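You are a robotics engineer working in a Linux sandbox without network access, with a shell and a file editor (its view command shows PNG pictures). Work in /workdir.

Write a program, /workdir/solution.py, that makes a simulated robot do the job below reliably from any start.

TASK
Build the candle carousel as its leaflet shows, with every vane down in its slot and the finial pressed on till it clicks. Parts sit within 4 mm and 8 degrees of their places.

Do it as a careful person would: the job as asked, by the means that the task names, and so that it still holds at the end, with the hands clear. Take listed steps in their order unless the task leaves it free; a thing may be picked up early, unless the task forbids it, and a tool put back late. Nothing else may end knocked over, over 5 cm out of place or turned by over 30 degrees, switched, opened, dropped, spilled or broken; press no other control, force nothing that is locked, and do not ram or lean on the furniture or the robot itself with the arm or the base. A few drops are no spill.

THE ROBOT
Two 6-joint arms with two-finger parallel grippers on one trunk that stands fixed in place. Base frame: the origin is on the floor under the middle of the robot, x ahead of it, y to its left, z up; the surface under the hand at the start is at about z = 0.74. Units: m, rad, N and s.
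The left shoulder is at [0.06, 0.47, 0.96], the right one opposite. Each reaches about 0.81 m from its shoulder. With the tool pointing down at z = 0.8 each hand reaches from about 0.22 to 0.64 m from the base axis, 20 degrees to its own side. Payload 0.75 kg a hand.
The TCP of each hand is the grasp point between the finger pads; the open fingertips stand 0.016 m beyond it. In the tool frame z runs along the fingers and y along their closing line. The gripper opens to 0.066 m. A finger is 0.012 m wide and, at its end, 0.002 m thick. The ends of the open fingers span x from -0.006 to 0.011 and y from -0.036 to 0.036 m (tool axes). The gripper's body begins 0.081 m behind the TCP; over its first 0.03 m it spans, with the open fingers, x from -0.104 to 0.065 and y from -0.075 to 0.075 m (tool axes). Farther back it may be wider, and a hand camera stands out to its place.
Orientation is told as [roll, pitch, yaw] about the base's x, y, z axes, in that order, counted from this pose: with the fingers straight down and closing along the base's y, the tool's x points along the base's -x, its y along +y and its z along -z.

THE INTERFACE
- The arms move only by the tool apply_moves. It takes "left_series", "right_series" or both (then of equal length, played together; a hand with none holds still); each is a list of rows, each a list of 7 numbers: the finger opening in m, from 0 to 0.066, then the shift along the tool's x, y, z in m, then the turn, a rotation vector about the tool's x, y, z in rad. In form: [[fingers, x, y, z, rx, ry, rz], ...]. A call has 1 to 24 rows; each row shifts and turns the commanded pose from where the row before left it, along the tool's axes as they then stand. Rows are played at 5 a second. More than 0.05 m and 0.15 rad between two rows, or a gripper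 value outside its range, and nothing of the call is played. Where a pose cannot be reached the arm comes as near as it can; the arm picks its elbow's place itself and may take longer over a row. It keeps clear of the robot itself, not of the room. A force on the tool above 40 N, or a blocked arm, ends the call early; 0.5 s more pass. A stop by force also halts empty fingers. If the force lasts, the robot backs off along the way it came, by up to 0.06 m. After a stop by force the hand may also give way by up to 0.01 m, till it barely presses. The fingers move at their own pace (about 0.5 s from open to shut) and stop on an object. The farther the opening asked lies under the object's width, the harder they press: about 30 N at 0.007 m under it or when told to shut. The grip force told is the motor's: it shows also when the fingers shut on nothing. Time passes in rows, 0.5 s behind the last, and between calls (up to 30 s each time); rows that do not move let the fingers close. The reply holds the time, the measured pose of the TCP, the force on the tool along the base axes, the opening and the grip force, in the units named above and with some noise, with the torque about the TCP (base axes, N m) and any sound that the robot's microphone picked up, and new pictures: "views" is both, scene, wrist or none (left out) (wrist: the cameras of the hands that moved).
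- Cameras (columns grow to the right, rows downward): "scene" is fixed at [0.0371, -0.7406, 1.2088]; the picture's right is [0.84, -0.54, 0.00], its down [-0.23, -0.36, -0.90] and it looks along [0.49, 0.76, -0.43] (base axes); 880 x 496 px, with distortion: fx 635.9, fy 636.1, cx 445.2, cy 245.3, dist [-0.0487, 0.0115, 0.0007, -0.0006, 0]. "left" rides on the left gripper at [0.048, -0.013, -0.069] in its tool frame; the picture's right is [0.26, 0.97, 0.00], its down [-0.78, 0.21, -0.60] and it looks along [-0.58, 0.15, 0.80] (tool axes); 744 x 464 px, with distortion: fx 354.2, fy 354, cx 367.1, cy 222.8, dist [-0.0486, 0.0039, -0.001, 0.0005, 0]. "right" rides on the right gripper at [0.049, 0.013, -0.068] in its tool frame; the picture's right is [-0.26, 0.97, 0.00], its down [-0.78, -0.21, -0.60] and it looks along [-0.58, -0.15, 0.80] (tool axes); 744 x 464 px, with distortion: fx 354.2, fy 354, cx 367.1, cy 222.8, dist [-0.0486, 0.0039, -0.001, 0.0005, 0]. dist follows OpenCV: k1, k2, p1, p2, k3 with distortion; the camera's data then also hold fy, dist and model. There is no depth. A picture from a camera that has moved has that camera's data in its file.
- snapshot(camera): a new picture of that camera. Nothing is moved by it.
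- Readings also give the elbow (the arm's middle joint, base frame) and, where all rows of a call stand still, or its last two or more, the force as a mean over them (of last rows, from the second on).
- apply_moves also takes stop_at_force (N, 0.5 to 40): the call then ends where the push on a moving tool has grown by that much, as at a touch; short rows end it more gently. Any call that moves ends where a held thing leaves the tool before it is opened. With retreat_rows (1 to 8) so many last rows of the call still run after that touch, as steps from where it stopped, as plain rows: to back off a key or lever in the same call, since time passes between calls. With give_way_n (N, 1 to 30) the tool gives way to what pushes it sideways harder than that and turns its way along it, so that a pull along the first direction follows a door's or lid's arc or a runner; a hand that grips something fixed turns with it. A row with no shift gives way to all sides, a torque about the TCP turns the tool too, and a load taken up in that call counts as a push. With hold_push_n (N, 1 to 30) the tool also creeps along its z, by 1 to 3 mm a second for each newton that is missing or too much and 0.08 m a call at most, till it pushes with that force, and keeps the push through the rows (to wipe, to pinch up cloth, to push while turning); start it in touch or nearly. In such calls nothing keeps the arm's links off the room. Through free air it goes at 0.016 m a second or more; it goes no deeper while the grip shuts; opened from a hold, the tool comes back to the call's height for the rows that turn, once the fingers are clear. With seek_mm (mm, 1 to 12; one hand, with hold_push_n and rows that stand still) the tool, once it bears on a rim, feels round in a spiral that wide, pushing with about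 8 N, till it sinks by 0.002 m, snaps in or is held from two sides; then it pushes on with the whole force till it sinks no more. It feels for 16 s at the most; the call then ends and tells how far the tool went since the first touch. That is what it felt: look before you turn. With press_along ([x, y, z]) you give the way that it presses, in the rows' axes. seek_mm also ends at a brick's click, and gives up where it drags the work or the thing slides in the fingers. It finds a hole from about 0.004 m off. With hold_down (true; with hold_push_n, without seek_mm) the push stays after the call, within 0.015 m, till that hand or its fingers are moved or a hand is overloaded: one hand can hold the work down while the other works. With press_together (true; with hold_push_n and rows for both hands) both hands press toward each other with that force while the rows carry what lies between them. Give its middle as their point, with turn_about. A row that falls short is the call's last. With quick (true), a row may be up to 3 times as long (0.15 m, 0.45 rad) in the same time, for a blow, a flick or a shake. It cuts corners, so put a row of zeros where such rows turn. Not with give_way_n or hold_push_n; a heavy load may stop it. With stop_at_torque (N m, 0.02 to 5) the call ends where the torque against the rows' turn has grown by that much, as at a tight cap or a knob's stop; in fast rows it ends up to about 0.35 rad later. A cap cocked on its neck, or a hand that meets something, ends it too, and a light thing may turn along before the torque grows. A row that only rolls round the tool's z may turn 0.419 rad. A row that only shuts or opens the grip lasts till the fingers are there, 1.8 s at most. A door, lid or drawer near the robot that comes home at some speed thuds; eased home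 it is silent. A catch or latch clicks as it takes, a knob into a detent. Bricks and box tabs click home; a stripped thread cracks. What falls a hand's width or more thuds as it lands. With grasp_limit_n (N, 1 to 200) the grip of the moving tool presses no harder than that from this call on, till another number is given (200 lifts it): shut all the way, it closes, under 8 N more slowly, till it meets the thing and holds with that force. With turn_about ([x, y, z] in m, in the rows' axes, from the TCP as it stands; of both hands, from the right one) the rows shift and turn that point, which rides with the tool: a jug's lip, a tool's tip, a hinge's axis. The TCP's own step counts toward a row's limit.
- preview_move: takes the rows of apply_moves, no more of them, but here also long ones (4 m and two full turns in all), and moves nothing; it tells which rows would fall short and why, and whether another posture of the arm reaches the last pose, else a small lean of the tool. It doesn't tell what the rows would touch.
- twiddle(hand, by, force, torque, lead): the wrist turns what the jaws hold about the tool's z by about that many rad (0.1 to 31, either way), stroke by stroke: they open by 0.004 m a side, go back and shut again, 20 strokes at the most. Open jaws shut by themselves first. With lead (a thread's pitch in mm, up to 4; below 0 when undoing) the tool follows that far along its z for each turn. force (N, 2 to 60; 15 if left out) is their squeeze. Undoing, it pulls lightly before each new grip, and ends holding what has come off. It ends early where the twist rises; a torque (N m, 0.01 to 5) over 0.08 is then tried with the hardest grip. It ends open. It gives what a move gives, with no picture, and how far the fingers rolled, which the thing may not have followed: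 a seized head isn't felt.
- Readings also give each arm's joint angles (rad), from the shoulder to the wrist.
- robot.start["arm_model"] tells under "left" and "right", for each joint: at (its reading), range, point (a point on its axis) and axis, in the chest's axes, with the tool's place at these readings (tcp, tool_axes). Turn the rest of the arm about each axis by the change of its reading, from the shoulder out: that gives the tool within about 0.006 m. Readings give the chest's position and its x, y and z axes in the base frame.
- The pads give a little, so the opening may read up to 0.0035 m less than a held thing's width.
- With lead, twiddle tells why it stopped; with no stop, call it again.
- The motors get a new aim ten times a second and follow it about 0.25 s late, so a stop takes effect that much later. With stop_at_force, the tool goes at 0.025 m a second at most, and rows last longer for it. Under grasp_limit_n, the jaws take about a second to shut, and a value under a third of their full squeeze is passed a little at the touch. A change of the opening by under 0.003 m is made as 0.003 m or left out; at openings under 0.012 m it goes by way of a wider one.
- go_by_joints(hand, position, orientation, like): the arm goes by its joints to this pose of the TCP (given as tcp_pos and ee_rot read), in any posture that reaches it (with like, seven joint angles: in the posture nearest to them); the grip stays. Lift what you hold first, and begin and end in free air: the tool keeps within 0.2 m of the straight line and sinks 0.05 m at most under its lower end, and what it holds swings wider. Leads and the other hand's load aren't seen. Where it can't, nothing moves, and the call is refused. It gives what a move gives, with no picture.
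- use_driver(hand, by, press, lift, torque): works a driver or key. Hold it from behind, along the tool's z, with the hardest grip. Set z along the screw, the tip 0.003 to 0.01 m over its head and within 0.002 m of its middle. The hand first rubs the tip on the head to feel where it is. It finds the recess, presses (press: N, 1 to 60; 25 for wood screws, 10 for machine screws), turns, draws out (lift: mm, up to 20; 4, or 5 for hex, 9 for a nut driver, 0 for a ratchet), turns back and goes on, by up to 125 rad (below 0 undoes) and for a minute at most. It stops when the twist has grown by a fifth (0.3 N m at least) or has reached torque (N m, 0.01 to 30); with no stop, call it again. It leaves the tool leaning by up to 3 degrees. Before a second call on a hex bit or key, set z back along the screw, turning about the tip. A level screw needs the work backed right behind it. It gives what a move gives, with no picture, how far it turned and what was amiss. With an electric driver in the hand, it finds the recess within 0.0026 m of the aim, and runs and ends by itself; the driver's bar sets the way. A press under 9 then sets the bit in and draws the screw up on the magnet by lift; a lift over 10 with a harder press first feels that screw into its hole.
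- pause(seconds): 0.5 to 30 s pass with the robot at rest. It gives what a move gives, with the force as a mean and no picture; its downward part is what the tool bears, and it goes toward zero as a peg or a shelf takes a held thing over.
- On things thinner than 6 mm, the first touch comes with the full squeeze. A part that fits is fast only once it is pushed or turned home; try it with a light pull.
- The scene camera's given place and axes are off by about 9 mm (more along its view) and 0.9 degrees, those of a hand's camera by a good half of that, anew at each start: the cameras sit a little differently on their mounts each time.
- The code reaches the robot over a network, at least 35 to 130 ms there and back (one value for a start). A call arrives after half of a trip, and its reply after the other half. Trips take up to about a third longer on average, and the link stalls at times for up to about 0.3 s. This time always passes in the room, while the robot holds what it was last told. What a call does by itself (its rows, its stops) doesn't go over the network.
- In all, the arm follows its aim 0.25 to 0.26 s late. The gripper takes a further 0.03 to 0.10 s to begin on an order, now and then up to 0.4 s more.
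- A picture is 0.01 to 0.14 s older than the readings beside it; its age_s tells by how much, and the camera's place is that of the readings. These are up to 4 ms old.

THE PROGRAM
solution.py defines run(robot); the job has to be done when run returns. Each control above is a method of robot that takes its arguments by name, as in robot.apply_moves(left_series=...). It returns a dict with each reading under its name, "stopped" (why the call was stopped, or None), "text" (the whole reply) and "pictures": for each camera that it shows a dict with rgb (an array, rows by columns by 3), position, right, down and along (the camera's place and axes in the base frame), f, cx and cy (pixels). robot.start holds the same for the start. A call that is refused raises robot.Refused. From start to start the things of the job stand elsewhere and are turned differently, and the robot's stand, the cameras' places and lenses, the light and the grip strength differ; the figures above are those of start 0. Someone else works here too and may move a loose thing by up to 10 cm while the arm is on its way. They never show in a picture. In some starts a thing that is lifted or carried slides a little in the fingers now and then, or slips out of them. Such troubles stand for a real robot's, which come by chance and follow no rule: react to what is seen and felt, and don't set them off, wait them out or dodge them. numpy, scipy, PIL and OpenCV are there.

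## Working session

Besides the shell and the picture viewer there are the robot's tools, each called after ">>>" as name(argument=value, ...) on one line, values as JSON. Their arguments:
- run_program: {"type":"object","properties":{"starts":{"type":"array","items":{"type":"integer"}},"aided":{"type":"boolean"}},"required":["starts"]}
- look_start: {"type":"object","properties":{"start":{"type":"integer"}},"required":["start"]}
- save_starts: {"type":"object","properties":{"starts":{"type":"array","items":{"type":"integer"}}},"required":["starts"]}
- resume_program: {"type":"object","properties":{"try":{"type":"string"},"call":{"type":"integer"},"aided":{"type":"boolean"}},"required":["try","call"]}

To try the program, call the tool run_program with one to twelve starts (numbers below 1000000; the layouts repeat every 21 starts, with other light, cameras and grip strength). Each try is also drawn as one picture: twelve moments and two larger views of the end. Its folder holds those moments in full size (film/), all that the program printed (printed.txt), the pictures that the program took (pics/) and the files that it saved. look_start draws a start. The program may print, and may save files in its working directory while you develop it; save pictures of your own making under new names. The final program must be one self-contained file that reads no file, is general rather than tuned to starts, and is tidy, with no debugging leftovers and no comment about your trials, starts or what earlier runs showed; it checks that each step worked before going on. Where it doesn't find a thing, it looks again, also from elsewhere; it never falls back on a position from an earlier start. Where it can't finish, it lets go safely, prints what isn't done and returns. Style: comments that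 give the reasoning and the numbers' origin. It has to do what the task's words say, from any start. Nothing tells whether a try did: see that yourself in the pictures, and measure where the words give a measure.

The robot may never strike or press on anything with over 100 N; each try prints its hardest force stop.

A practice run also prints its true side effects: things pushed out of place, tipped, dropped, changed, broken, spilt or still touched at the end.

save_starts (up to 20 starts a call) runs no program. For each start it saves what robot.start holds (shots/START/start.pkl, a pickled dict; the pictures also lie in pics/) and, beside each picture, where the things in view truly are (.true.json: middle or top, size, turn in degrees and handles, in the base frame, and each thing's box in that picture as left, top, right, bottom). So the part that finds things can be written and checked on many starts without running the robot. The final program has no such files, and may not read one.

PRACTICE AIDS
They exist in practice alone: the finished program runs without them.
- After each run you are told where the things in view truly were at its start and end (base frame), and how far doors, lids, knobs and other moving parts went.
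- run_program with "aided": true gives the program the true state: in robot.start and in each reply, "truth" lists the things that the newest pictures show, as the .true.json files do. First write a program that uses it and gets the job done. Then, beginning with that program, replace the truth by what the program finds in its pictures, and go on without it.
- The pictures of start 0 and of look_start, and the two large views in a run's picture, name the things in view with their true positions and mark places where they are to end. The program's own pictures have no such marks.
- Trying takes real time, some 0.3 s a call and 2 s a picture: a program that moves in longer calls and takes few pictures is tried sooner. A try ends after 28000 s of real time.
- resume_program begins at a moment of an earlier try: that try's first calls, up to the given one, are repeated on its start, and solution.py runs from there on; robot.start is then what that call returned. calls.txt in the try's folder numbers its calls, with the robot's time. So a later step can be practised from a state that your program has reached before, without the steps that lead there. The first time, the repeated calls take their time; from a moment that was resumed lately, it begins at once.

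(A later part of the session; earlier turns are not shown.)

```bash
cd /workdir; cat src/35_parts.py src/60_rig.py
```

```text
# ---------------------------------------------------------------------------------------------
# The kit and the gripper, in millimetres as measured in calibrated pictures. A part's z axis
# points up when it is mounted, and its origin is the middle of the face that it rests on then.
# ---------------------------------------------------------------------------------------------

def peg(radius, foot, top, at=(0, 0, 0), colour=CREAM):
    return Turned(colour, [(0, foot), (radius, foot), (radius, top - 2.1), (radius - 1.35, top), (0, top)], at, 1.2)


def slot_rim(T):
    return apply(T, np.array([[-4.9, -2.3, 0], [4.9, -2.3, 0], [4.9, 2.3, 0], [-4.9, 2.3, 0]]))


POST_PLACES = circle(82, 16, n=2, start=90 * DEG)
CUP_PLACES = circle(84, 18, n=4, start=45 * DEG)
TREE_PLACES = circle(36, 5, n=3)
SLOT_PLACES = turn(2, np.arange(6) * 60 * DEG) @ shift([17, 0, 22])

BASE = Shape(
    Turned(WALNUT, [(0, 0), (105.9, 0), (105.9, 12), (101.9, 16), (0, 16)], step=2),
    Turned(BRASS, [(0, 16), (8, 16), (8, 19), (0, 19)]), peg(2.8, 19, 42, colour=STEEL),
    *[peg(4.05, 16, 32, (x, y, 0)) for x, y, _ in POST_PLACES],
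    *[Turned(BRASS, [(0, 16), (15, 16), (15, 18), (9.6, 18), (9.6, 30), (6.7, 30), (6.7, 18)], (x, y, 0))
      for x, y, _ in CUP_PLACES])
PLATTER = Shape(
    Turned(WHITE, [(3, 5), (3, 0), (54, 0), (54, 5), (0, 5)]),
    Turned(ORANGE, [(0, 5), (9, 5), (9, 33.3), (4, 39.4), (0, 39.4)]),
    Turned(STEEL, [(0, 39.4), (3, 39.4), (3, 162), (1, 165), (0, 165)]),
    *[peg(2.95, 5, 15.2, (x, y, 0)) for x, y, _ in TREE_PLACES])
TREE = Shape(
    Turned(ORANGE, [(3.2, 8), (3.2, 0), (8.4, 0), (8.4, 12), (0, 12)]),
    Turned(GREEN, [(0, 12), (13, 12), (13, 20.8), (7.5, 27.9), (10.4, 27.9), (5, 39.9), (7.4, 39.9), (.6, 56), (0, 56)]))
POST = Shape(Turned(ORANGE, [
    (4.3, 10), (4.3, 0), (12, 0), (12, 17), (7, 23.7), (9.4, 33.3), (7.5, 49.6), (7.5, 99.8), (9.5, 110), (7, 117),
    (10, 121), (10, 125), (3.9, 125), (3.9, 137.1), (1.9, 140), (0, 140)]))
BEAM = Shape(
    Solid(WALNUT, box((-11, 11), (-95, 95), (0, 10))),
    *[Hole(WALNUT, circle(4.6, 10, (0, y))) for y in (-82, 0, 82)],
    *[Hole(WALNUT, circle(4.6, 0, (0, y))[::-1], -EZ) for y in (-82, 0, 82)])
TAPER = Shape(Turned(RED, [(0, 0), (6.4, 0), (6.4, 64), (2, 72), (0, 72)]))
HUB = Shape(
    Solid(RED, np.vstack([circle(31.2, z, n=6, start=30 * DEG) for z in (0, 22)])), peg(3, 22, 30),
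    *[Hole(RED, slot_rim(T)) for T in SLOT_PLACES])
BLADE = shift([0, 0, 11.9]) @ turn(0, 28 * DEG)
BLADE_OUTLINE = np.array([(11.2, 4.9), (71, 18.2), (75.6, 16.8), (85, 5.8), (86.7, 2)])
VANE = Shape(
    Solid(CREAM, box((-4.5, 13.7), (-3.1, 3.1), (0, 17.7))),
    Solid(CREAM, np.vstack([box((-4.65, 4.65), (-2.05, 2.05), (0, -11.5)), box((-3.5, 3.5), (-1, 1), (-13.1,))])),
    Solid(CREAM, apply(BLADE, np.vstack([box((x,), (-w, w), (-1.1, 1.1)) for x, w in BLADE_OUTLINE]))))
FINIAL = Shape(Turned(BRASS, [
    (3.3, 8), (3.3, 0), (7.1, 0), (7.1, 9), (5.2, 20), (9.1, 25.5), (9.1, 34.4), (3.3, 39.4), (.4, 48.2), (0, 48.2)],
    step=1.2))
VANE_RACK = Shape(Solid(ORANGE, box((-12, 12), (-90, 90), (0, 16)), 2))
TAPER_RACK = Shape(Solid(ORANGE, box((-15, 15), (-95, 95), (0, 14)), 2))

# One finger when shut. Its inner face leans away from the tip by 0.1 mm for each mm.
FINGER_TIP = box((-2, 8), (0, 1.5), (16,))
FINGER_MIDDLE = box((-19, 16.9), (4.7, 22.1), (-30,))
FINGER_ROOT = np.vstack([box((-28, 30), (6, 29), (-52,)), box((-23, 23), (5, 30), (-74,))])
FINGERS = [Shape(Solid(BLACK, np.vstack([FINGER_TIP, FINGER_MIDDLE]) * [1, side, 1]),
                 Solid(BLACK, np.vstack([FINGER_MIDDLE, FINGER_ROOT]) * [1, side, 1], 3)) for side in (1, -1)]
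# Rail, motor, bracket, its case, wrist; the hand camera comes last, as it doesn't hide its own view.
PALM_BOXES = [((-39, 26), (-77, 77), (-100, -72)), ((-42, 20), (-46, 46), (-138, -100)),
              ((-70, -42), (-24, 24), (-138, -114)), ((-118, -70), (-26, 26), (-139, -92)),
              ((-27, 27), (-27, 27), (-228, -138)), ((26, 66), (-30, 30), (-94, -64))]
PALM = Shape(*[Solid(BLACK, box(*b), 4) for b in PALM_BOXES])


def finger_poses(T, opening):
    return [(finger, T @ shift(side * opening / 2 * EY)) for finger, side in zip(FINGERS, (1, -1))]
# ---------------------------------------------------------------------------------------------
# Driving the soft arms
# ---------------------------------------------------------------------------------------------

OPEN = .066
JOINT_SIGNS = {'left': np.array([-1, 1, 1, -1, 1, -1]), 'right': np.ones(6)}


def read_joints(reply, hand):
    """The joint angles; the TCP's place, which is read more finely, sharpens them."""
    q = np.delete(reply[hand + '_joint angles'], 2) * JOINT_SIGNS[hand]
    T, told, J = forward(hand, q), read_pose(reply, hand), jacobian(hand, q)
    weighted = J.T / np.array([.1 * MM] * 3 + [.0012] * 3) ** 2
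    return q + np.linalg.solve(weighted @ J + np.eye(6) / .0005 ** 2,
                               weighted @ np.r_[told[:3, 3] - T[:3, 3], rotvec(told @ inv(T))])


def gravity_levers(hand, q):
    """Roughly the torque (kg m) with which the arm's own weight turns each joint."""
    frames = link_frames(hand, q)
    levers = np.zeros(6)
    for last, mass, place in ((1, .8, (.02, 0, .2)), (2, .8, (0, 0, .15)), (5, 1., (-.02, 0, .09))):
        centre = apply(frames[last], np.array(place))
        for j in range(last + 1):
            levers[j] -= mass * cross(frames[j][:3, JOINT_AXES[j]], centre - frames[j][:3, 3])[2]
    return levers


class Arm:
    """Book-keeping for one arm. Joint angles are as read; `aim` is what the motors were told.

    Friction holds each joint until its aim is some way ahead of it. That lead is the sag under
    the arm's weight plus or minus the play, and a joint lands off it by the scatter. The
    figures come from step responses; what they miss is learnt as the arm moves."""

    SAG = np.array([0, -.030, -.009, -.03, -.05, 0])
    PLAY = np.array([.003, .0106, .0055, .002, .0035, .004])
    PLAY_BY_LOAD = np.array([0, .0105, 0, 0, 0, 0])
    SCATTER = np.array([.0009, .0025, .0033, .004, .0035, .0045])

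    def __init__(self, hand):
        self.hand, self.grip, self.stance, self.gain = hand, OPEN, None, np.ones(3)
        self.aim, self.aim_known = None, False
        self.learnt = {1: np.zeros(6), -1: np.zeros(6)}

    def lead(self, q, way=0):
        """How far ahead the aim must be to move each joint up (1), down (-1) or hold it (0)."""
        load = gravity_levers(self.hand, q)
        return (self.SAG * load + way * (self.PLAY + self.PLAY_BY_LOAD * abs(load))
                + (1 + way) / 2 * self.learnt[1] + (1 - way) / 2 * self.learnt[-1])

    def rows(self, aims):
        """The rows that lead from the present aim through the given ones."""
        rows = []
        for aim in aims:
            step = between(forward(self.hand, self.aim), forward(self.hand, aim))
            parts = int(max(norm(step[:3]) / .045, norm(step[3:]) / .135)) + 1
            poses = forward(self.hand, np.linspace(self.aim, aim, parts + 1))
            rows += [[float(self.grip)] + step.tolist() for step in between(poses[:-1], poses[1:])]
            self.aim = np.array(aim)
        return rows

    def aims(self, path):
        """Aims that make the joints run along a path, and the way that each has gone last."""
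        aims, way, turned_at = [], np.zeros(6), self.stance.q
        for q, ahead in zip(path, np.vstack([path[1:], path[-1:]])):
            # A joint is driven once it has a noticeable way to go, here or in the next row.
            driven = abs(ahead - turned_at) > .0004
            way = np.where(driven, np.sign(ahead - turned_at), way)
            turned_at = np.where(driven, q, turned_at)
            aims.append(q + self.lead(q, way))
        return aims, way


class Trouble(Exception):
    """Something didn't go as planned; the step is taken up again from what is seen then."""


class Rig:
    """Both arms and their cameras, in the calibrated frame."""

    def __init__(self, robot):
        self.robot, self.calibration = robot, Calibration()
        self.arms = {hand: Arm(hand) for hand in HANDS}
        self.note(robot.start)
        for arm in self.arms.values():
            arm.aim = arm.stance.q + arm.lead(arm.stance.q)

    def note(self, reply):
        self.reply = reply
        for hand, arm in self.arms.items():
            q = read_joints(reply, hand)
            arm.stance = Stance(hand, q, reply[hand + '_opening'], self.calibration.tool(hand, q))

    @property
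    def stances(self):
        return {hand: arm.stance for hand, arm in self.arms.items()}

    def tool(self, hand):
        return self.arms[hand].stance.T

    def joints(self, hand):
        return self.arms[hand].stance.q + self.calibration.offsets[hand]

    def fix_aim(self, hand):
        """Rows only change the aim; where it isn't known, this sets it to hold the arm as it is."""
        arm = self.arms[hand]
        if not arm.aim_known:
            aim = arm.stance.q + arm.lead(arm.stance.q)
            T = forward(hand, aim)
            angles = Rotation.from_matrix((T @ POINTING_DOWN)[:3, :3]).as_euler('xyz')
            try:
                self.note(self.robot.go_by_joints(hand=hand, position=T[:3, 3].tolist(), orientation=angles.tolist(),
                                                  like=list(self.reply[hand + '_joint angles'])))
                arm.aim, arm.aim_known = aim, not self.reply['stopped']
            except self.robot.Refused:
                pass

    def play(self, aims, **options):
        """Send aims to one hand or both; it is a trouble if they don't run to their end."""
        rows = {hand: self.arms[hand].rows(aims[hand]) for hand in aims}
        count = max(map(len, rows.values()))
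        rows = {h: r + [[float(self.arms[h].grip)] + [0.] * 6] * (count - len(r)) for h, r in rows.items()}
        for k in range(0, count, 24):
            self.note(self.robot.apply_moves(**{h + '_series': r[k:k + 24] for h, r in rows.items()}, **options))
            short = [line for line in self.reply['text'].splitlines() if 'short' in line or 'reach' in line]
            if self.reply['stopped'] or short:
                # The robot then goes on from where it has got to.
                for hand in rows:
                    self.arms[hand].aim, self.arms[hand].aim_known = self.arms[hand].stance.q, False
                raise Trouble(self.reply['stopped'] or short[0])

    def follow(self, paths, learn=True, rest=True):
        """Run along paths of true joint angles; then take the lead off, or the joints creep on."""
        aims, ways, ends = {}, {}, {}
        for hand, path in paths.items():
            arm, path = self.arms[hand], path - self.calibration.offsets[hand]
            (aims[hand], ways[hand]), ends[hand] = arm.aims(path), path[-1]
            aims[hand] += [aims[hand][-1]] + [path[-1] + arm.lead(path[-1])] * rest
        self.play(aims)
        for hand in paths if learn else ():
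            arm = self.arms[hand]
            for way, learnt in arm.learnt.items():
                learnt += (ways[hand] == way) * .2 * np.clip(ends[hand] - arm.stance.q, -.005, .005)

    def straight(self, hand, goal, step, **options):
        """Move the tool along a straight line, in steps that shorten towards its end."""
        start = self.tool(hand)
        way = between(start, goal)
        count = max(norm(way[:3]), .15 * norm(way[3:])) / step
        path = inverse(hand, blend(start, goal, np.sin(np.linspace(0, np.pi / 2, int(1.5 * count) + 3)[1:])))
        if abs(np.diff(np.vstack([self.joints(hand), path]), axis=0)).max() > .7:
            raise Trouble('the arm cannot follow a straight line here')
        self.follow({hand: path}, **options)

    def arc(self, hand, point):
        """How a point on the tool moves for each radian of the shoulder."""
        return jacobian(hand, self.joints(hand), apply(self.tool(hand), point))[:3, 1]

    def settle(self, hand, goal, point, within, tries, height=1., lever=.03):
        """Correct the last millimetres till a point on the tool is at its place; gives what is left.

        Each correction drives only those joints that gain more than their own scatter costs.
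        Errors along the shoulder's arc count by the factor `height`, turns by `lever`."""
        arm = self.arms[hand]
        for attempt in range(tries + 1):
            T, arc = self.tool(hand), unit(self.arc(hand, point))
            scale = np.diag([1, 1, 1, lever, lever, lever])
            scale[:3, :3] -= (1 - height) * np.outer(arc, arc)
            error = scale @ np.r_[apply(goal, point) - apply(T, point), rotvec(goal @ inv(T))]
            if norm(error) < within or attempt == tries:
                return norm(error)
            J = scale @ jacobian(hand, self.joints(hand), apply(T, point))
            chosen = np.array(list(itertools.product((0, 1), repeat=6)))[1:]
            Jc = J * chosen[:, None]
            steps = np.linalg.solve(Jc.transpose(0, 2, 1) @ Jc + 1e-4 * np.eye(6), (error @ Jc)[..., None])[..., 0]
            costs = norm(error - steps @ J.T) ** 2 + .7 * (norm(Jc * arm.SCATTER) ** 2).sum(1)
            self.follow({hand: self.joints(hand) + np.outer((.5, 1), steps[costs.argmin()])})

    def sink(self, hand, point, depth, **options):
        """Lower a point on the tool by the shoulder alone, so that no other joint's scatter comes in."""
        fractions = np.linspace(0, 1, int(abs(depth) / (1.5 * MM)) + 3)[1:]
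        turns = np.outer(fractions, np.eye(6)[1] * -depth / self.arc(hand, point)[2])
        self.follow({hand: self.joints(hand) + turns}, **options)

    def fingers(self, hand, opening, **options):
        arm = self.arms[hand]
        arm.grip = float(np.clip(opening, 0, OPEN))
        self.play({hand: [arm.aim] * 2}, **options)
        return arm.stance.opening

    def look(self, *hands):
        return [self.view(hand, self.robot.snapshot(camera=hand)['pictures'][hand]) for hand in hands]

    def view(self, hand, picture):
        view = View(picture, hand, self.stances, self.calibration.eyes, self.arms[hand].gain)
        self.arms[hand].gain = view.gain
        return view
```

```bash
cd /workdir; cat src/50_fit.py src/55_find.py src/56_kinds.py
```

```text
# ---------------------------------------------------------------------------------------------
# Fitting known shapes to the edges in pictures
# ---------------------------------------------------------------------------------------------

class Body:
    """A shape and its pose: in the room, or in the tool frame of the hand that holds it."""

    def __init__(self, shape, T, hand=None, kind=None):
        self.shape, self.T, self.hand, self.kind = shape, T, hand, kind
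        self.match = self.merit = self.points = 0.

    @property
    def middle(self):
        return apply(self.T, self.shape.middle)

    def pose(self, stances):
        return self.T if self.hand is None else stances[self.hand].T @ self.T


def sample(image, uv):
    """Bilinear values of an image at any array of pixel positions."""
    flat = uv.reshape(-1, 2).astype(np.float32)
    rows = np.concatenate([flat, np.zeros((-len(flat) % 1024 or 1024 * (not len(flat)), 2), np.float32)])
    values = cv2.remap(image, rows.reshape(-1, 1024, 2), None, cv2.INTER_LINEAR, borderMode=cv2.BORDER_REPLICATE)
    return values.reshape((-1,) + image.shape[2:])[:len(flat)].reshape(uv.shape[:-1] + image.shape[2:])


def unhidden(P, eye, placed):
    """Which points the eye sees past the placed shapes, given as (shape, pose, margin)."""
    seen = np.ones(len(P), bool)
    if len(P):
        rays = P - eye
        towards = unit(rays.mean(0))
        cone, depth = angle_between(rays, towards).max(), norm(rays).max()
        for shape, T, margin in placed:
            middle = apply(T, shape.middle) - eye
            radius = shape.radius + max(margin, 0)
            if norm(middle) > radius and (norm(middle) - radius > depth or
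                                          angle_between(middle, towards) > cone + np.arcsin(radius / norm(middle))):
                continue
            back = inv(T)
            seen[seen] = ~shape.hides(apply(back, P[seen]), apply(back, eye), margin)
    return seen


class Outline:
    """The edges of a placed shape that a view shows, as points with their normals in the picture."""

    def __init__(self, view, camera, shape, T, screens=(), spacing=3.):
        eye = camera[:3, 3]
        P, along, out, colour, border = shape.outline(apply(inv(T), eye))
        to_camera = inv(camera) @ T
        C = apply(to_camera, P)
        uv = view.pixels(C)
        run = view.pixels(apply(to_camera, P + .1 * MM * along)) - uv
        normal = unit(run[:, ::-1] * [1, -1])
        normal *= np.sign(((view.pixels(apply(to_camera, P + .1 * MM * out)) - uv) * normal).sum(1) + 1e-12)[:, None]
        # Points lie about 1.5 mm apart on the shape; thin them out to the spacing in pixels.
        share = np.minimum(15 * norm(run) / spacing, 1) * view.contains(uv, 4) * (C[:, 2] > .01)
        keep = np.nonzero(np.diff(np.floor(np.cumsum(np.r_[.5, share]))) > 0)[0]
        keep = keep[unhidden(apply(T, P[keep]), eye, [(shape, T, -.12 * MM)])]
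        self.in_picture = len(keep)
        keep = keep[unhidden(apply(T, P[keep]), eye, screens)]
        self.P, self.uv, self.normal = P[keep], uv[keep], normal[keep]
        self.colour, self.border = colour[keep].astype(int), border[keep]

    def search(self, view, reach):
        """The three most likely edges across each point, within so many pixels."""
        s = np.arange(-2 * reach - 4, 2 * reach + 5) / 2
        line = self.uv[:, None] + s[:, None] * self.normal[:, None]
        side = self.normal[:, None, ::-1] * [1, -1]
        profile = np.mean([sample(view.smooth, line + k * side) for k in (-1, 0, 1)], 0)
        slope = norm(profile[:, 4:-2] - profile[:, 2:-4])
        before, peak, after = slope[:, :-2], slope[:, 1:-1], slope[:, 2:]
        weight = ((peak >= before) & (peak > after)) * np.maximum(peak - 2.5, 0) / (peak + 10)
        place = s[4:-4] + .25 * (after - before) / np.maximum(2 * peak - before - after, 1e-3)
        # A border has the shape's colour on its inner side, and mostly another one outside.
        alike = likeness(profile, self.colour[:, None])
        inside, outside = alike[:, :-8], alike[:, 8:]
        weight *= np.where(self.border[:, None], (.15 + .85 * inside) * (1 - .5 * outside),
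                           .05 + .45 * np.maximum(inside, outside))
        best = np.argsort(-weight, 1)[:, :3]
        self.offsets, self.weights = np.take_along_axis(place, best, 1), np.take_along_axis(weight, best, 1)


def fit(views, spreads, scenery=(), reach=6, anchor=None, fixed=()):
    """Move bodies onto their edges in the views.

    `spreads` tells for each body how far off it may be, along and about its own axes. Bodies in
    `fixed` only help to place the cameras, those in `scenery` only hide things. The arms are
    allowed the calibration's rest, except for the stance `anchor`: the result then holds for
    that arm as it stands. Each body gets `points`, the number of border points looked for,
    `match`, the share of them found, `merit`, which also counts inner edges, and `covariance`."""
    bodies = list(spreads) + list(fixed)
    stances = list(dict.fromkeys(v.stances[h] for v in views for h in [v.hand] + [b.hand for b in bodies] if h))
    slot = {item: slice(6 * k, 6 * k + 6) for k, item in enumerate(bodies + stances)}
    pairs = list(itertools.product(views, bodies))
    rest = Calibration.REST * (1 if anchor is None else 1.5)
    # Blur and glare make a thing look a little fatter or thinner; that is one more unknown for each view.
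    spread = np.concatenate([spreads.get(b, np.zeros(6)) for b in bodies]
                            + [rest * (s is not anchor) for s in stances] + [np.full(len(pairs), .25)]) + 1e-7
    x = np.zeros(len(spread))

    def poses():
        moves = twist(x[:6 * len(slot)].reshape(-1, 6))
        return {item: item.T @ move for item, move in zip(slot, moves)}

    def placed(view, body, T):
        if body.hand is None:
            return T.get(body, body.T)
        holder = view.stances[body.hand]
        return T.get(holder, holder.T) @ T.get(body, body.T)

    rounds = [(reach, (reach / 1.5, reach / 2, reach / 3))] * (reach > 4) + [(4, (2.5, 1.8, 1.3)), (2, (1., .8, .7, .7))]
    for reach, widths in rounds:
        T, outlines = poses(), []
        for view, body in pairs:
            screens = view.grippers() + [(b.shape, placed(view, b, T), .4 * MM)
                                             for b in dict.fromkeys(bodies + list(scenery)) if b is not body]
            outline = Outline(view, T[view.stances[view.hand]] @ view.eyes[view.hand], body.shape,
                              placed(view, body, T), screens)
            outline.search(view, reach)
            outlines.append(outline)
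        for width in widths:
            T, H, g = poses(), np.diag(spread ** -2), x / spread ** 2
            for k, ((view, body), outline) in enumerate(zip(pairs, outlines), 6 * len(slot)):
                if not len(outline.P):
                    continue
                own = view.stances[view.hand]
                camera, at = T[own] @ view.eyes[view.hand], placed(view, body, T)
                P = apply(at, outline.P)
                C = apply(inv(camera), P)
                moved = ((view.pixels(C) - outline.uv) * outline.normal).sum(1) + x[k] * outline.border
                miss = moved[:, None] - outline.offsets
                likely = outline.weights * np.exp(-.5 * (miss / width) ** 2)
                outline.found = (outline.weights * (abs(miss) < 1.2)).max(1)
                share = likely / (likely.sum(1, keepdims=True) + .06)
                weight = share.sum(1)
                miss = (share * miss).sum(1) / np.maximum(weight, 1e-9)
                pull = np.stack([((view.pixels(C + 1e-6 * e) - view.pixels(C)) * outline.normal).sum(1)
                                 for e in np.eye(3)], 1) * 1e6 @ camera[:3, :3].T
                J = np.zeros((len(P), len(x)))
                J[:, k] = outline.border
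                movers = [(body, at, 1), (own, T[own], -1)]
                if body.hand:
                    movers.append((view.stances[body.hand], T[view.stances[body.hand]], 1))
                for item, F, sign in movers:
                    J[:, slot[item]] += sign * np.c_[pull @ F[:3, :3], cross(P - F[:3, 3], pull) @ F[:3, :3]]
                weighted = J.T * weight / width ** 2
                H, g = H + weighted @ J, g + weighted @ miss
            x -= np.linalg.solve(H, g)
    T, covariance = poses(), np.linalg.inv(H)
    for body in bodies:
        found, border = np.hstack([np.zeros((2, 0))] + [[np.minimum(o.found / .22, 1), o.border]
                                                        for (_, b), o in zip(pairs, outlines) if b is body and len(o.P)])
        body.points, body.match = border.sum(), found @ border / max(border.sum(), 1)
        body.merit = body.match + .15 * np.log(1 + found.sum())
        body.covariance = covariance[slot[body], slot[body]]
    for body in spreads:
        body.T = T[body]
    return T, outlines
# ---------------------------------------------------------------------------------------------
# Finding things: colours of several views meet in a volume, shapes are searched for in it, and
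# the edges in the pictures decide
# ---------------------------------------------------------------------------------------------

TABLE = .74
DICE = np.random.default_rng(0)


def spread_out(P, count):
    """Indices of points that cover the given ones evenly."""
    chosen, gap = [], norm(P - P.mean(0))
    for _ in range(min(count, len(P))):
        chosen.append(gap.argmax())
        gap = np.minimum(gap if len(chosen) > 1 else np.inf, norm(P - P[chosen[-1]]))
    return chosen


class Kind:
    """A sort of thing. It is the same after 1 / `fold` of a turn about its z axis (0: after any
    turn); `likes` are the moves that colours alone may not tell apart."""

    def __init__(self, name, shape, count, fold, likes=(), fixed=False):
        self.name, self.shape, self.count, self.fold, self.fixed = name, shape, count, fold, fixed
        self.likes = [np.eye(4), *likes]
        # Probes want a colour just inside the shape, and not 6 mm outside. White is the table's too.
        colours, areas = np.unique(shape.skin[shape.skin[:, 6] != WHITE, 6], return_counts=True)
        rows = []
        for colour, share in zip(colours, areas ** .5 / (areas ** .5).sum()):
            skin = shape.skin[shape.skin[:, 6] == colour]
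            for depth, worth, count in ((-1 * MM, 1, 48), (6 * MM, -.7, 32)):
                P = skin[:, :3] + depth * skin[:, 3:6]
                P = P[shape.distance(P) > depth - 1 * MM]
                P = P[spread_out(P, int(count * share) + 4)]
                rows.append(np.c_[P, np.full((len(P), 2), (colour, worth * share / len(P)))])
        rows = np.vstack(rows)
        self.probes, self.colours, self.worths = rows[:, :3], rows[:, 3].astype(int), rows[:, 4]

    def spread(self, distance):
        """The spread of a pose whose points may all be off by about that distance."""
        squares = ((self.shape.corners - self.shape.middle) ** 2).mean(0)
        turns = np.minimum(distance / np.sqrt(squares.sum() - squares), .3)
        return np.r_[distance, distance, distance, turns * ((.02, .02, 1) if self.fixed else 1)]


class Volume:
    """How well each cell of a box in the room agrees with each colour in the views."""

    STEP = 3 * MM

    def __init__(self, views, low, high):
        self.low, self.size = np.array(low), np.ceil((np.array(high) - low) / self.STEP).astype(int)
        self.agree = np.zeros((BLUE, *self.size), np.uint8)
        charts = [self.chart(view) for view in views]
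        for layer in range(1, self.size[0] - 1, 8):
            cells = np.stack(grid(np.arange(layer, min(layer + 8, self.size[0] - 1)),
                                  *[np.arange(1, n - 1) for n in self.size[1:]]), -1)
            votes = np.zeros((len(cells), len(COLOURS)), np.int16)
            for view, chart in zip(views, charts):
                uv = view.project(self.low + self.STEP * cells)
                i = np.nonzero(view.contains(uv))[0]
                votes[i] += chart[(uv[i, 1] / 2 + .25).astype(int), (uv[i, 0] / 2 + .25).astype(int)]
                # Where mat or table show through in most views, there is nothing.
                alive = votes @ np.where(np.isin(COLOURS, (BLUE, WHITE)), 1, -1) < 1.8 * 255
                cells, votes = cells[alive], votes[alive]
            # Another thing's colour tells less against a cell than mat or table: it may only hide it.
            against = (votes @ np.where(np.isin(COLOURS, (BLUE, WHITE)), 2, 1))[:, None] - votes + 1.5 * 255
            self.agree[(slice(None), *cells.T)] = (255. * votes / (votes + against)).T[:BLUE]
        # No part of the kit but the base makes a patch that is 8 cm wide.
        for colour in (RED, ORANGE, GREEN, CREAM, BRASS):
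            patch = ndimage.grey_dilation(ndimage.grey_opening(self.agree[colour, :, :, :10].max(2), 27), 5)
            self.agree[colour] -= np.minimum(self.agree[colour], patch[..., None])

    @staticmethod
    def chart(view):
        """The chance of each colour at half the picture's size; none where a gripper is."""
        chart = COLOUR_TABLE[colour_index(view.smooth)]
        chart = cv2.resize(chart, None, fx=.5, fy=.5, interpolation=cv2.INTER_AREA)
        rows, columns = (np.arange(n // 8) * 8 + 3.5 for n in view.size[::-1])
        eye = view.T[:3, 3]
        free = unhidden(eye + .6 * view.rays(np.stack(grid(rows, columns)[::-1], -1)), eye, view.grippers())
        free = ndimage.binary_erosion(free.reshape(len(rows), -1), border_value=1)
        return chart * cv2.resize(free.astype(np.uint8), chart.shape[1::-1], interpolation=cv2.INTER_NEAREST)[..., None]

    def cells(self, P):
        index = np.clip(((P - self.low) / self.STEP + .5).astype(int), 0, self.size - 1)
        return tuple(np.moveaxis(index, -1, 0))

    def explain(self, body):
        """Clear the cells that a found thing accounts for, and those that it screens from above."""
        P = apply(body.T, body.shape.corners)
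        low, high = self.cells(P.min(0) - 12 * MM), self.cells(P.max(0) + 6 * MM)
        cells = np.stack(grid(*[np.arange(a, b + 1) for a, b in zip(low, high)]), -1)
        P, back = self.low + self.STEP * cells, inv(body.T)
        cells = cells[np.minimum(*[body.shape.distance(apply(back, P + h * EZ)) for h in (0, 5 * MM)]) < 4 * MM]
        for colour in np.unique(body.shape.skin[:, 6]).astype(int):
            self.agree[(colour, *cells.T)] //= 4

    def score(self, kind, T):
        P = apply(T, kind.probes)
        # Things rest on the table, or on something low.
        afloat = np.maximum(P[:, kind.worths > 0, 2].min(1) - TABLE - .03, 0)
        return self.agree[(kind.colours, *self.cells(P))] @ kind.worths / 255 - 15 * afloat

    def climb(self, kind, T, steps, stride):
        """Improve each of the poses by random steps; gives them with their scores, best first."""
        T, value, middle = T.copy(), self.score(kind, T), shift(kind.shape.middle)
        scale = kind.spread(stride)
        for _ in range(steps):
            move = DICE.normal(size=(len(T), 6)) * (DICE.random((len(T), 6)) < .5) * scale
            new = T @ middle @ twist(move) @ inv(middle)
            gained = self.score(kind, new)
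            T[gained >= value], value = new[gained >= value], np.maximum(gained, value)
        return T[np.argsort(-value)], np.sort(value)[::-1]

    def seeds(self, kind):
        """Random poses that put a probe on a cell of its colour; large patches get few of them."""
        pairs = [np.zeros((0, 6))]
        for colour in np.unique(kind.colours):
            hot = self.low + self.STEP * np.argwhere(self.agree[colour, :, :, :24] > 90)
            if len(hot):
                _, place, crowd = np.unique((hot[:, :2] // .04) @ [1, 1000], return_inverse=True, return_counts=True)
                chance, n = 1 / (crowd[place] + 150), 16000 // len(set(kind.colours))
                probes = kind.probes[(kind.colours == colour) & (kind.worths > 0)]
                pairs.append(np.c_[DICE.choice(hot, n, p=chance / chance.sum()), DICE.choice(probes, n)])
        pairs = np.vstack(pairs)
        R = turn(2, DICE.uniform(-np.pi, np.pi, len(pairs)))
        if len(pairs) and not kind.fixed:
            R[::3, :3, :3], R[1::3, :3, :3] = (Rotation.random(len(R[k::3]), DICE).as_matrix() for k in (0, 1))
        return shift(pairs[:, :3]) @ R @ shift(-pairs[:, 3:])

    def propose(self, kind, count, avoid):
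        """For so many places, the poses in which the kind's probes meet their colours best."""
        T = self.seeds(kind)
        if not len(T):
            return []
        for steps, stride, each, most in ((0, 0, 14, 900), (14, 5 * MM, 5, 300), (25, 3 * MM, 2, 90), (40, 1.5 * MM, 1, 60)):
            T, value = self.climb(kind, T, steps, stride)
            middles = apply(T, kind.shape.middle[None])[:, 0]
            place = (middles[:, :2] // max(.025, kind.shape.radius / 2)) @ [1, 1000]
            order = np.argsort(place, kind='stable')
            keep = np.sort(order[np.arange(len(T)) - np.searchsorted(place[order], place[order]) < each])[:most]
            T, value, middles = T[keep], value[keep], middles[keep]
        places, taken = [], list(avoid)
        for best in T[value > .12]:
            body = Body(kind.shape, best)
            if len(places) < count and all(overlap(body, other, 7 * MM) < .4 for other in taken):
                taken.append(body)
                likes = [self.climb(kind, np.array([best @ like] * 6), 25, 1.5 * MM) for like in kind.likes]
                likes.sort(key=lambda like: -like[1][0])
                places.append([poses[0] for poses, values in likes[:4] if values[0] > .7 * likes[0][1][0]])
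                self.values.append(likes[0][1][0])
        return places


def best_views(views, point, count):
    """The nearest views that show a point past the grippers."""
    def shows(view):
        return (view.contains(view.project(point), 15)
                and unhidden(point[None], view.T[:3, 3], view.grippers())[0])

    return list(itertools.islice(filter(shows, sorted(views, key=lambda v: norm(v.T[:3, 3] - point))), count))


def refine(views, kind, poses, scenery, off=4 * MM):
    """The body, started from each of the poses in turn, that the edges bear out best."""
    near = best_views(views, apply(poses[0], kind.shape.middle), 6)

    def settled(T):
        body = Body(kind.shape, T, kind=kind)
        for _ in range(3 * (len(near) > 1)):
            before = body.match
            fit(near, {body: kind.spread(off)}, scenery, reach=8)
            if body.match < max(.3, before + .04):
                break
        if apply(body.T, kind.shape.corners)[:, 2].min() < TABLE - 6 * MM:
            body.match, body.merit = body.match / 2, body.merit / 2
        return body

    best = max(map(settled, poses), key=lambda body: body.merit)
    if .45 < best.match < .85:
        best = max([best] + [settled(best.T @ like) for like in kind.likes[1:]], key=lambda body: body.merit)
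    return best


def overlap(a, b, margin=1.5 * MM):
    """The share of a's surface that lies in b, or within the margin of it."""
    if norm(a.middle - b.middle) > a.shape.radius + b.shape.radius:
        return 0.
    return (b.shape.distance(apply(inv(b.T) @ a.T, a.shape.skin[::5, :3])) < margin).mean()


def find(volume, views, kind, count, known):
    """Up to `count` things of a kind that are not among the known ones, the clearest first."""
    found, tried = [], []
    for needed in (.8, .7, .66, .58):
        if len(found) < count:
            settled = [b for b in known if b.kind is kind] + [b for b in tried if not .35 < b.match < .7]
            volume.values = []
            new = [refine(views, kind, poses, known + found) for poses in volume.propose(kind, count - len(found) + 1, settled)]
            tried += new
            volume.debug += ' |' + ''.join(' %.2f/%.2f' % (v, b.match) for v, b in zip(volume.values, new))
        for body in sorted(tried, key=lambda body: -body.match):
            if body.match > needed and len(found) < count and all(overlap(body, b) < .35 for b in known + found):
                found.append(body)
                volume.explain(body)
    return found


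def boards(cloud):
    """Flat things that stand on the table (the leaflets), as thin solids round their features."""
    cloud, found = cloud[(abs(cloud[:, 2] - TABLE - .16) < .14) & (norm(cloud[:, :2]) < 1.1)], []
    while len(cloud) > 12:
        a, b, c = DICE.choice(cloud, (3, 3000))
        normals = unit(cross(b - a, c - a))
        near = (abs(cloud @ normals.T - (a * normals).sum(1)) < 3 * MM) & (abs(normals[:, 2]) < .85)
        on = near[:, near.sum(0).argmax()] & (norm(cloud - np.median(cloud[near[:, near.sum(0).argmax()]], 0)) < .25)
        if on.sum() < 12:
            break
        middle = cloud[on].mean(0)
        out = np.linalg.svd(cloud[on] - middle, full_matrices=False)[2][2]
        out *= np.sign(out[2])
        side = unit(cross(EZ, out))
        T = pose(np.c_[side, cross(out, side), out], middle)
        P = apply(inv(T), cloud[on])
        # The print ends some way inside the board's edges.
        foot = (TABLE - middle[2]) / T[2, 1]
        found.append(Body(Shape(Solid(WHITE, box((P[:, 0].min() - .03, P[:, 0].max() + .03),
                                                 (foot, P[:, 1].max() + .03), (-4 * MM, 0)) / MM, 4)), T))
        cloud = cloud[found[-1].shape.distance(apply(inv(T), cloud)) > .02]
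    return found
def turned(height, axis, *degrees, x=0.):
    """Turns about an axis through a point at that height (mm) in a part."""
    centre = shift([x * MM, 0, height * MM])
    return list(centre @ turn(axis, np.array(degrees) * DEG) @ inv(centre))


KINDS = {kind.name: kind for kind in (
    Kind('base', BASE, 1, 2, turned(0, 2, 90), fixed=True),
    Kind('post', POST, 2, 0, turned(70, 0, 180)),
    Kind('taper', TAPER, 4, 0, turned(36, 0, 180)),
    Kind('taper rack', TAPER_RACK, 1, 2, fixed=True),
    Kind('vane rack', VANE_RACK, 2, 2, fixed=True),
    Kind('platter', PLATTER, 1, 3, turned(0, 2, 30, 60, 90)),
    Kind('hub', HUB, 1, 6, turned(11, 2, 30) + turned(11, 0, 180)),
    Kind('beam', BEAM, 1, 2, turned(5, 1, 90)),
    Kind('tree', TREE, 3, 0, turned(28, 0, 180)),
    Kind('finial', FINIAL, 1, 0, turned(22, 0, 180)),
    Kind('vane', VANE, 6, 1, turned(11.9, 0, -56, 60, 124, 180) + turned(5, 2, 180, x=41) + turned(11.9, 1, 180, x=41)))}
```

```bash
cd /workdir; cat dev/tools.py dev/devrig.py dev/survey.py dev/findall.py dev/showfound.py; cat py build.py; ls runs | tail -30; cat solution.py
```

```text
import sys,pickle;sys.path.insert(0,'/workdir/dev')
from sol import *
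from sheet import sheet
np.set_printoptions(precision=2,suppress=True,linewidth=200)
def loadcal(run):
    r=pickle.load(open(f'/workdir/runs/{run}/cal.pkl','rb'));g={h:np.ones(3) for h in HANDS}
    for v in r[1]:
        own=mat_gain(v.rgb);v.gain=g[v.hand]=g[v.hand] if own is None else own
    return r
def rectify(v,o,ex,ey,xr,yr,s=8,gridmm=5,gain=1.):
    """picture on the plane o + x ex + y ey (mm), y up"""
    xs=np.arange(xr[0]*s,xr[1]*s)/s;ys=np.arange(yr[1]*s,yr[0]*s,-1)/s
    P=o+xs[None,:,None]*MM*ex+ys[:,None,None]*MM*ey
    uv=v.project(P.reshape(-1,3)).reshape(len(ys),len(xs),2).astype(np.float32)
    im=cv2.remap(v.rgb,uv[...,0],uv[...,1],cv2.INTER_CUBIC)[...,::-1].copy()
    if gain!=1: im=np.clip(255*(im/255.)**(1/gain),0,255).astype(np.uint8)
    for x in range(int(np.ceil(xr[0]/gridmm))*gridmm,xr[1],gridmm):
        for y in range(int(np.ceil(yr[0]/gridmm))*gridmm,yr[1],gridmm):
            c=(int((x-xr[0])*s),int((yr[1]-y)*s));cv2.circle(im,c,2 if x%(2*gridmm)==0 and y%(2*gridmm)==0 else 1,(255,255,0) if x and y else (255,0,255),-1)
        if x%(2*gridmm)==0: cv2.putText(im,str(x),(int((x-xr[0])*s)-8,len(ys)-4),0,.4,(255,0,255),1)
    for y in range(int(np.ceil(yr[0]/gridmm))*gridmm,yr[1],gridmm):
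        if y%(2*gridmm)==0: cv2.putText(im,str(y),(0,int((yr[1]-y)*s)+4),0,.4,(255,0,255),1)
    return im
def side(v,o,xr,yr,s=8,axis=EZ,**k):
    o=np.array(o,float);return rectify(v,o,unit(cross(o-v.T[:3,3],axis)),axis,xr,yr,s,**k)
def triang(vs,uvs):
    A=0;b=0
    for v,uv in zip(vs,uvs):
        d=v.rays([uv])[0];M=np.eye(3)-np.outer(d,d);A=A+M;b=b+M@v.T[:3,3]
    p=np.linalg.solve(A,b);return p,np.array([norm(v.project(p[None])[0]-uv) for v,uv in zip(vs,uvs)])
def overlay(v,bodies,T={},scale=3,box=None,pad=10,gain=1.,screens=True,maxw=None):
    st=v.stances[v.hand];cam=T.get(st,st.T)@v.eyes[v.hand];O=[]
    pl=lambda b:(T.get(v.stances[b.hand],v.stances[b.hand].T) if b.hand else np.eye(4))@b.T
    for b in bodies: O.append(Outline(v,cam,b.shape,pl(b),(v.grippers()+[(o.shape,pl(o),0) for o in bodies if o is not b])*screens))
    uv=np.vstack([o.uv for o in O])
    if box is None:
        if not len(uv): return np.zeros((10,10,3),np.uint8)
        box=np.r_[np.maximum(uv.min(0)-pad,0),np.minimum(uv.max(0)+pad,v.size)].astype(int)
    if maxw: scale=min(scale,maxw/max(box[2]-box[0],box[3]-box[1]))
    im=cv2.resize(v.rgb[box[1]:box[3],box[0]:box[2],::-1],None,fx=scale,fy=scale,interpolation=cv2.INTER_CUBIC)
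    if gain!=1: im=np.clip(255*(im/255.)**(1/gain),0,255).astype(np.uint8)
    for o in O:
        for p,b in zip(o.uv,o.border): cv2.circle(im,tuple((((p-box[:2]+.5)*scale-.5)*16).astype(int)),12,(255,0,255) if b else (255,255,0),-1,cv2.LINE_AA,4)
    return im
def shapefit(make,params,free,sets,rounds=3,sig=None,reach=5,verbose=True):
    """sets: list of (views, [bodies], spread). make(params)->Shape"""
    p=dict(params)
    for it in range(rounds):
        sh=make(p);data=[]
        for views,bodies,spread in sets:
            for b in bodies:b.shape=sh
            T,O=fit(views,{b:spread for b in bodies},reach=reach if it==0 else 4)
            for (v,b),o in zip(itertools.product(views,bodies),O):
                if len(o.P)<5: continue
                o.search(v,3);k=(o.weights*np.exp(-.5*(o.offsets/1.5)**2)).argmax(1);i=np.arange(len(k));w=o.weights[i,k];ok=w>.08
                st=v.stances[v.hand];cam=T[st]@v.eyes[v.hand];at=(T[v.stances[b.hand]] if b.hand else np.eye(4))@b.T
                data.append((v,b,cam,at,o.P[ok],o.normal[ok],(o.uv+o.offsets[i,k,None]*o.normal)[ok],w[ok],o.border[ok]))
        def res(sh):
            out=[]
            for v,b,cam,at,P,n,uv,w,bd in data:
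                Q,al,ou,_,_=sh.outline(apply(inv(at),cam[:3,3]));M=inv(cam)@at
                j=cKDTree(Q).query(P)[1];q=Q[j]+al[j]*((P-Q[j])*al[j]).sum(1,keepdims=True)
                out.append(((v.pixels(apply(M,q))-uv)*n).sum(1))
            return np.concatenate(out)
        r=res(sh);J=[]
        for k in free:
            J.append((res(make({**p,k:p[k]+.05}))-res(make({**p,k:p[k]-.05})))/.1)
        J=np.clip(np.array(J).T,-30,30);B=list(dict.fromkeys(d[1] for d in data));S=list(dict.fromkeys(id(d[0]) for d in data));extra=np.zeros((len(r),6*len(B)+7*len(S)));i0=0
        for v,b,cam,at,P,n,uv,w,bd in data:
            f=lambda A,C:(v.pixels(apply(inv(cam@C)@at@A,P))*n).sum(1);I=np.eye(4);s=slice(i0,i0+len(P));i0+=len(P)
            for a in range(6):
                e=twist(np.eye(6)[a]*1e-6);extra[s,6*B.index(b)+a]=(f(e,I)-f(I,I))*1e6;extra[s,6*len(B)+7*S.index(id(v))+a]=(f(I,e)-f(I,I))*1e6
            extra[s,6*len(B)+7*S.index(id(v))+6]=bd
        spr={b:sp for _,bs,sp in sets for b in bs}
        sd=np.concatenate([[(sig or {}).get(k,1.5) for k in free]]+[spr[b]+1e-7 for b in B]+[np.r_[Calibration.REST,.1]]*len(S));A=np.c_[J,extra];x=np.zeros(len(sd));w0=np.concatenate([d[7] for d in data])
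        for _ in range(8):
            w=w0/(.5**2+(r+A@x)**2)*2;H=(A.T*w)@A+np.diag(sd**-2.);x=-np.linalg.solve(H,(A.T*w)@r)
        for k,d in zip(free,x): p[k]+=d
        for k,b in enumerate(B): b.T=b.T@twist(x[len(free)+6*k:][:6])
        e=np.sqrt(np.diag(np.linalg.inv(H)))
    sh=make(p)
    for _,bs,_ in sets:
        for b in bs:b.shape=sh
    if verbose: print('med px %.2f'%np.median(abs(r+A@x)),' '.join('%s=%.2f(%.2f)'%(k,p[k],s) for k,s in zip(free,e)))
    return p
UP=np.array([5*MM,5*MM,3*MM,.01,.01,.1]);ANY=np.array([5*MM]*3+[.2]*3)
def near(V,p,d=.3):
    return [v for v in V if norm(v.T[:3,3]-p)<d and v.contains(v.project(np.array([p])),20)[0]]
PAL=np.array([(60,60,60),(0,0,255),(0,140,255),(0,200,0),(160,255,220),(0,220,255),(40,60,160),(255,255,255),(128,128,128),(255,100,0)])
def topmap(vol,s=2):
    A=vol.agree.max(3).astype(float);A[[BLACK,WHITE,STEEL]]*=.5;im=PAL[A.argmax(0)]*A.max(0)[...,None]/255
    return cv2.resize(im[::-1,::-1].astype(np.uint8),None,fx=s,fy=s,interpolation=cv2.INTER_NEAREST)
from tools import *
import time
class Rec:
    """robot proxy that keeps a light log"""
    def __init__(s,robot): s._r=robot;s.start=robot.start;s.Refused=robot.Refused;s.log=[];s.n=0
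    def __getattr__(s,k):
        def f(**kw):
            r=getattr(s._r,k)(**kw);s.n+=1;s.log.append((k,kw,{a:b for a,b in r.items() if a!='pictures' and a not in r.get('pictures',{})}));return r
        return f
def truth_of(r):
    tr=r.get('truth');return tr['things'] if isinstance(tr,dict) else tr
def jpath(a,b,h,step=.03):
    n=int(max(abs(b-a).sum()/(4*step),norm(forward(h,a)[:3,3]-forward(h,b)[:3,3])/step)*1.4)+3
    return a+(b-a)*(.5-.5*np.cos(np.linspace(0,np.pi,n+1)[1:,None]))
from devrig import *
PO=dict(A=[-0.92,-0.05,1.85,0.46,1.55,1.01],B=[0.3,0.11,1.84,-0.74,1.56,0.5],C=[-0.29,0.12,1.67,0.13,1.08,2.19],D=[-0.8,0.51,1.21,0.7,1.21,2.07],E=[-0.78,0.35,1.3,-0.08,1.36,2.62],
 F=[-0.41,0.5,1.01,-0.18,1.57,2.26],G=[-0.9,0.13,1.66,0.05,0.87,-1.07],H=[-0.81,-0.45,2.4,0.64,0.59,-2.2],I=[0.09,0.13,1.82,-0.76,1.06,-1.62],Z=[0.,-.35,1.75,0,1.3,0])
PO={k:np.array(v)-[0,.04,0,0,0,0] for k,v in PO.items()}
ORDER={'left':'ABCFDEIHGZ','right':'AGDHICEFBZ'};MIR={'left':np.ones(6),'right':np.array([-1,1,1,-1,1,-1])}
def both(a,b):
    P={h:jpath(a[h],b[h],h,.04) for h in HANDS};n=max(map(len,P.values()))
    return {h:a[h]+(b[h]-a[h])*(.5-.5*np.cos(np.linspace(0,np.pi,n+1)[1:,None])) for h in HANDS}
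def survey(rig):
    V=[View(rig.robot.start['pictures'][h],h,rig.stances,rig.calibration.eyes) for h in HANDS]
    for k in range(10):
        rig.follow(both({h:rig.joints(h) for h in HANDS},{h:MIR[h]*PO[ORDER[h][k]] for h in HANDS}))
        if k<9: V+=rig.look(*HANDS)
    return V
if __name__=='__main__':
    a={'left':np.array([-.9,.278,1.433,0,1.445,-.9]),'right':np.array([.749,.295,1.408,0,1.45,.745])}
    G=np.vstack([PALM.skin[::5,:3],[[0,.035,.016],[0,-.035,.016]]])
    for k in range(10):
        b={h:MIR[h]*PO[ORDER[h][k]] for h in HANDS};P=both(a,b);X={h:apply(forward(h,P[h]),G) for h in HANDS};a=b
        print(k,len(P['left']),[X[h][...,2].min().round(3) for h in HANDS],[X[h][...,0].max().round(3) for h in HANDS],round(min(cKDTree(l).query(r)[0].min() for l,r in zip(X['left'],X['right'])),3))
    print(forward('left',np.array(PO['Z']))[:3,3])
from tools import *
import time
N={'carousel platter':'platter','wooden tree':'tree','turned post':'post','cross beam':'beam','small taper':'taper','rotor hub':'hub','rotor vane':'vane','base':'base'}
verbose='v' in sys.argv
for s in map(int,[a for a in sys.argv[1:] if a!='v']):
    cal,V,tr=loadcal(f'008_start{s}');B=pickle.load(open(f'runs/008_start{s}/bodies.pkl','rb'))
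    t0=t=time.time();vol=Volume(V,(.18,-.52,.731),(.82,.52,.9));known=[];line='%d vol %.0f'%(s,time.time()-t)
    for name,k in KINDS.items():
        t=time.time();vol.debug='';F=find(vol,V,k,k.count,known) if name!='taper rack' else None
        if F is None:
            p=np.array([b.T[:3,3] for b in known if b.kind.name=='taper']);d=np.linalg.svd(p-p.mean(0))[2][0]
            F=[refine(V,k,[shift([*p.mean(0)[:2],known[0].T[2,3]])@turn(2,heading(d)+np.pi/2)],known,2*MM)];vol.explain(F[0])
        known+=F
        miss=[t for t in tr if N.get(t['name'])==name and min([99]+[norm(apply(f.T,k.shape.middle)-t['centre'])*1e3 for f in F])>8]
        line+=' %.2f'%min([f.match for f in F]+[1])
        if verbose or miss or len(F)<k.count: print('  ',s,'%-10s %.1f'%(name,time.time()-t),len(F),'miss',len(miss),vol.debug)
    print(line,'t',round(time.time()-t0),flush=True)
    pickle.dump([(b.kind.name,b.T,b.match) for b in known],open(f'runs/008_start{s}/found.pkl','wb'))
from tools import *
ims=[]
for s in map(int,sys.argv[1:]):
    cal,V,tr=loadcal(f'008_start{s}');vol=Volume(V,(.18,-.52,.731),(.82,.52,.9));vol.agree=vol.agree[...,:22];im=np.ascontiguousarray(topmap(vol))
    for n,T,m in pickle.load(open(f'runs/008_start{s}/found.pkl','rb')):
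        P=(apply(T,KINDS[n].shape.corners)-vol.low)/vol.STEP;uv=((vol.size[1::-1]-.5-P[:,1::-1])*2).astype(np.int32)
        cv2.polylines(im,[cv2.convexHull(uv)],True,(255,0,255),1)
    ims.append(im)
sheet(ims,2,labels=sys.argv[1:])
#!/bin/sh
cd /workdir; python build.py; rm -f v/a.png v/b.png
OMP_NUM_THREADS=1 OPENBLAS_NUM_THREADS=1 PYTHONPATH=$PYTHONPATH:/workdir/dev exec python "$@"
"""Concatenate src/*.py into dev/sol.py (and into solution.py with the argument 'final')."""
import glob,sys
s='\n\n'.join(open(f).read().rstrip('\n')+'\n' for f in sorted(glob.glob('/workdir/src/*.py')))
open('/workdir/dev/sol.py','w').write(s)
if 'final' in sys.argv: open('/workdir/solution.py','w').write(s)
003_start0
004_start0
004_start1
004_start2
004_start3
005_start2
006_start2
006_start7
006_start9
007_start10
007_start2
008_start0
008_start1
008_start10
008_start11
008_start2
008_start3
008_start4
008_start5
008_start6
008_start7
008_start8
008_start9
009_start1
009_start11
010_start0
010_start1
import os;os.environ['OMP_NUM_THREADS']=os.environ['OPENBLAS_NUM_THREADS']='1'
import sys;sys.path.insert(0,'/workdir/dev')
from survey import *
def run(robot):
    R=Rec(robot);rig=Rig(R);t0=time.time()
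    for h in HANDS:
        S=rig.tool(h);rig.fix_aim(h);print('fix',rig.arms[h].aim_known,between(S,rig.tool(h))*1e3)
    rig.follow(both({h:rig.joints(h) for h in HANDS},{h:MIR[h]*PO['Z'] for h in HANDS}))
    rng=np.random.default_rng(int(abs(robot.start['left_tcp_pos'][0])*1e4));out=[];pt=np.array([0,0,.03])
    for h,s in (('left',1),('right',-1)):
        for k in range(5):
            while True:
                p=np.array([rng.uniform(.35,.52),s*rng.uniform(-.1,.2),rng.uniform(.98,1.02)])
                T=shift(p)@tool_turn(heading(p-SHOULDER[h])+rng.uniform(-.7,.7),rng.uniform(.3,.9),0);U=shift([0,0,.04])@T;q=inverse(h,U)
                if q[2]>.55 and q[4]>.3 and inverse(h,T)[4]>.3:break
            rig.follow({h:jpath(rig.joints(h),q,h)});e0=(rig.tool(h)-U)[:3,3]
            A=shift([0,0,.004])@T;rig.straight(h,A,.008);e1=(rig.tool(h)-A)[:3,3];n=R.n
            left=rig.settle(h,A,pt,.5*MM,8,.25,.015);n=R.n-n;S=rig.tool(h);arc=rig.arc(h,pt)
            rig.note(R.pause(seconds=3));dr=apply(rig.tool(h),pt)-apply(S,pt);S=rig.tool(h)
            rig.sink(h,pt,.007);e3=apply(rig.tool(h),pt)-apply(S,pt)+arc*.007/arc[2]
            out.append(np.r_[e0,e1,n*MM,left,dr,e3]*1e3)
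        rig.follow({h:jpath(rig.joints(h),MIR[h]*PO['Z'],h)})
    np.set_printoptions(precision=1);print(np.array(out));print({h:[v*1e3 for v in rig.arms[h].learnt.values()] for h in HANDS},time.time()-t0,rig.reply['t'])
    # keep-out probes
    def prev(h,T,n=12):
        a=forward(h,rig.arms[h].aim);P=blend(a,T,np.linspace(0,1,n+1));r=R.preview_move(**{h+'_series':[[.02]+x.tolist() for x in between(P[:-1],P[1:])]});return r['text']
    if robot.start['left_tcp_pos'][1]>.2:
        rig.follow({'right':jpath(rig.joints('right'),inverse('right',shift([.35,-.1,.85])@tool_turn(1,.5)),'right')})
        for p,az,t in (([.11,-.1,.85],1.5,.5),([.11,-.1,.78],1.5,.5),([.2,-.1,.79],.3,.8),([.11,-.1,1.],1.5,.5)): print(p,prev('right',shift(p)@tool_turn(az,t))[:500])
        rig.follow({'right':jpath(rig.joints('right'),inverse('right',shift([.33,-.12,1.1])@tool_turn(1.4,.9)),'right')})
        rig.follow({'left':jpath(rig.joints('left'),inverse('left',shift([.33,0,1.05])@tool_turn(-1.4,.9)),'left')});rig.fingers('left',.01)
        print(prev('right',shift([.33,0,1.05])@tool_turn(1.4,.9),24)[:600])
```

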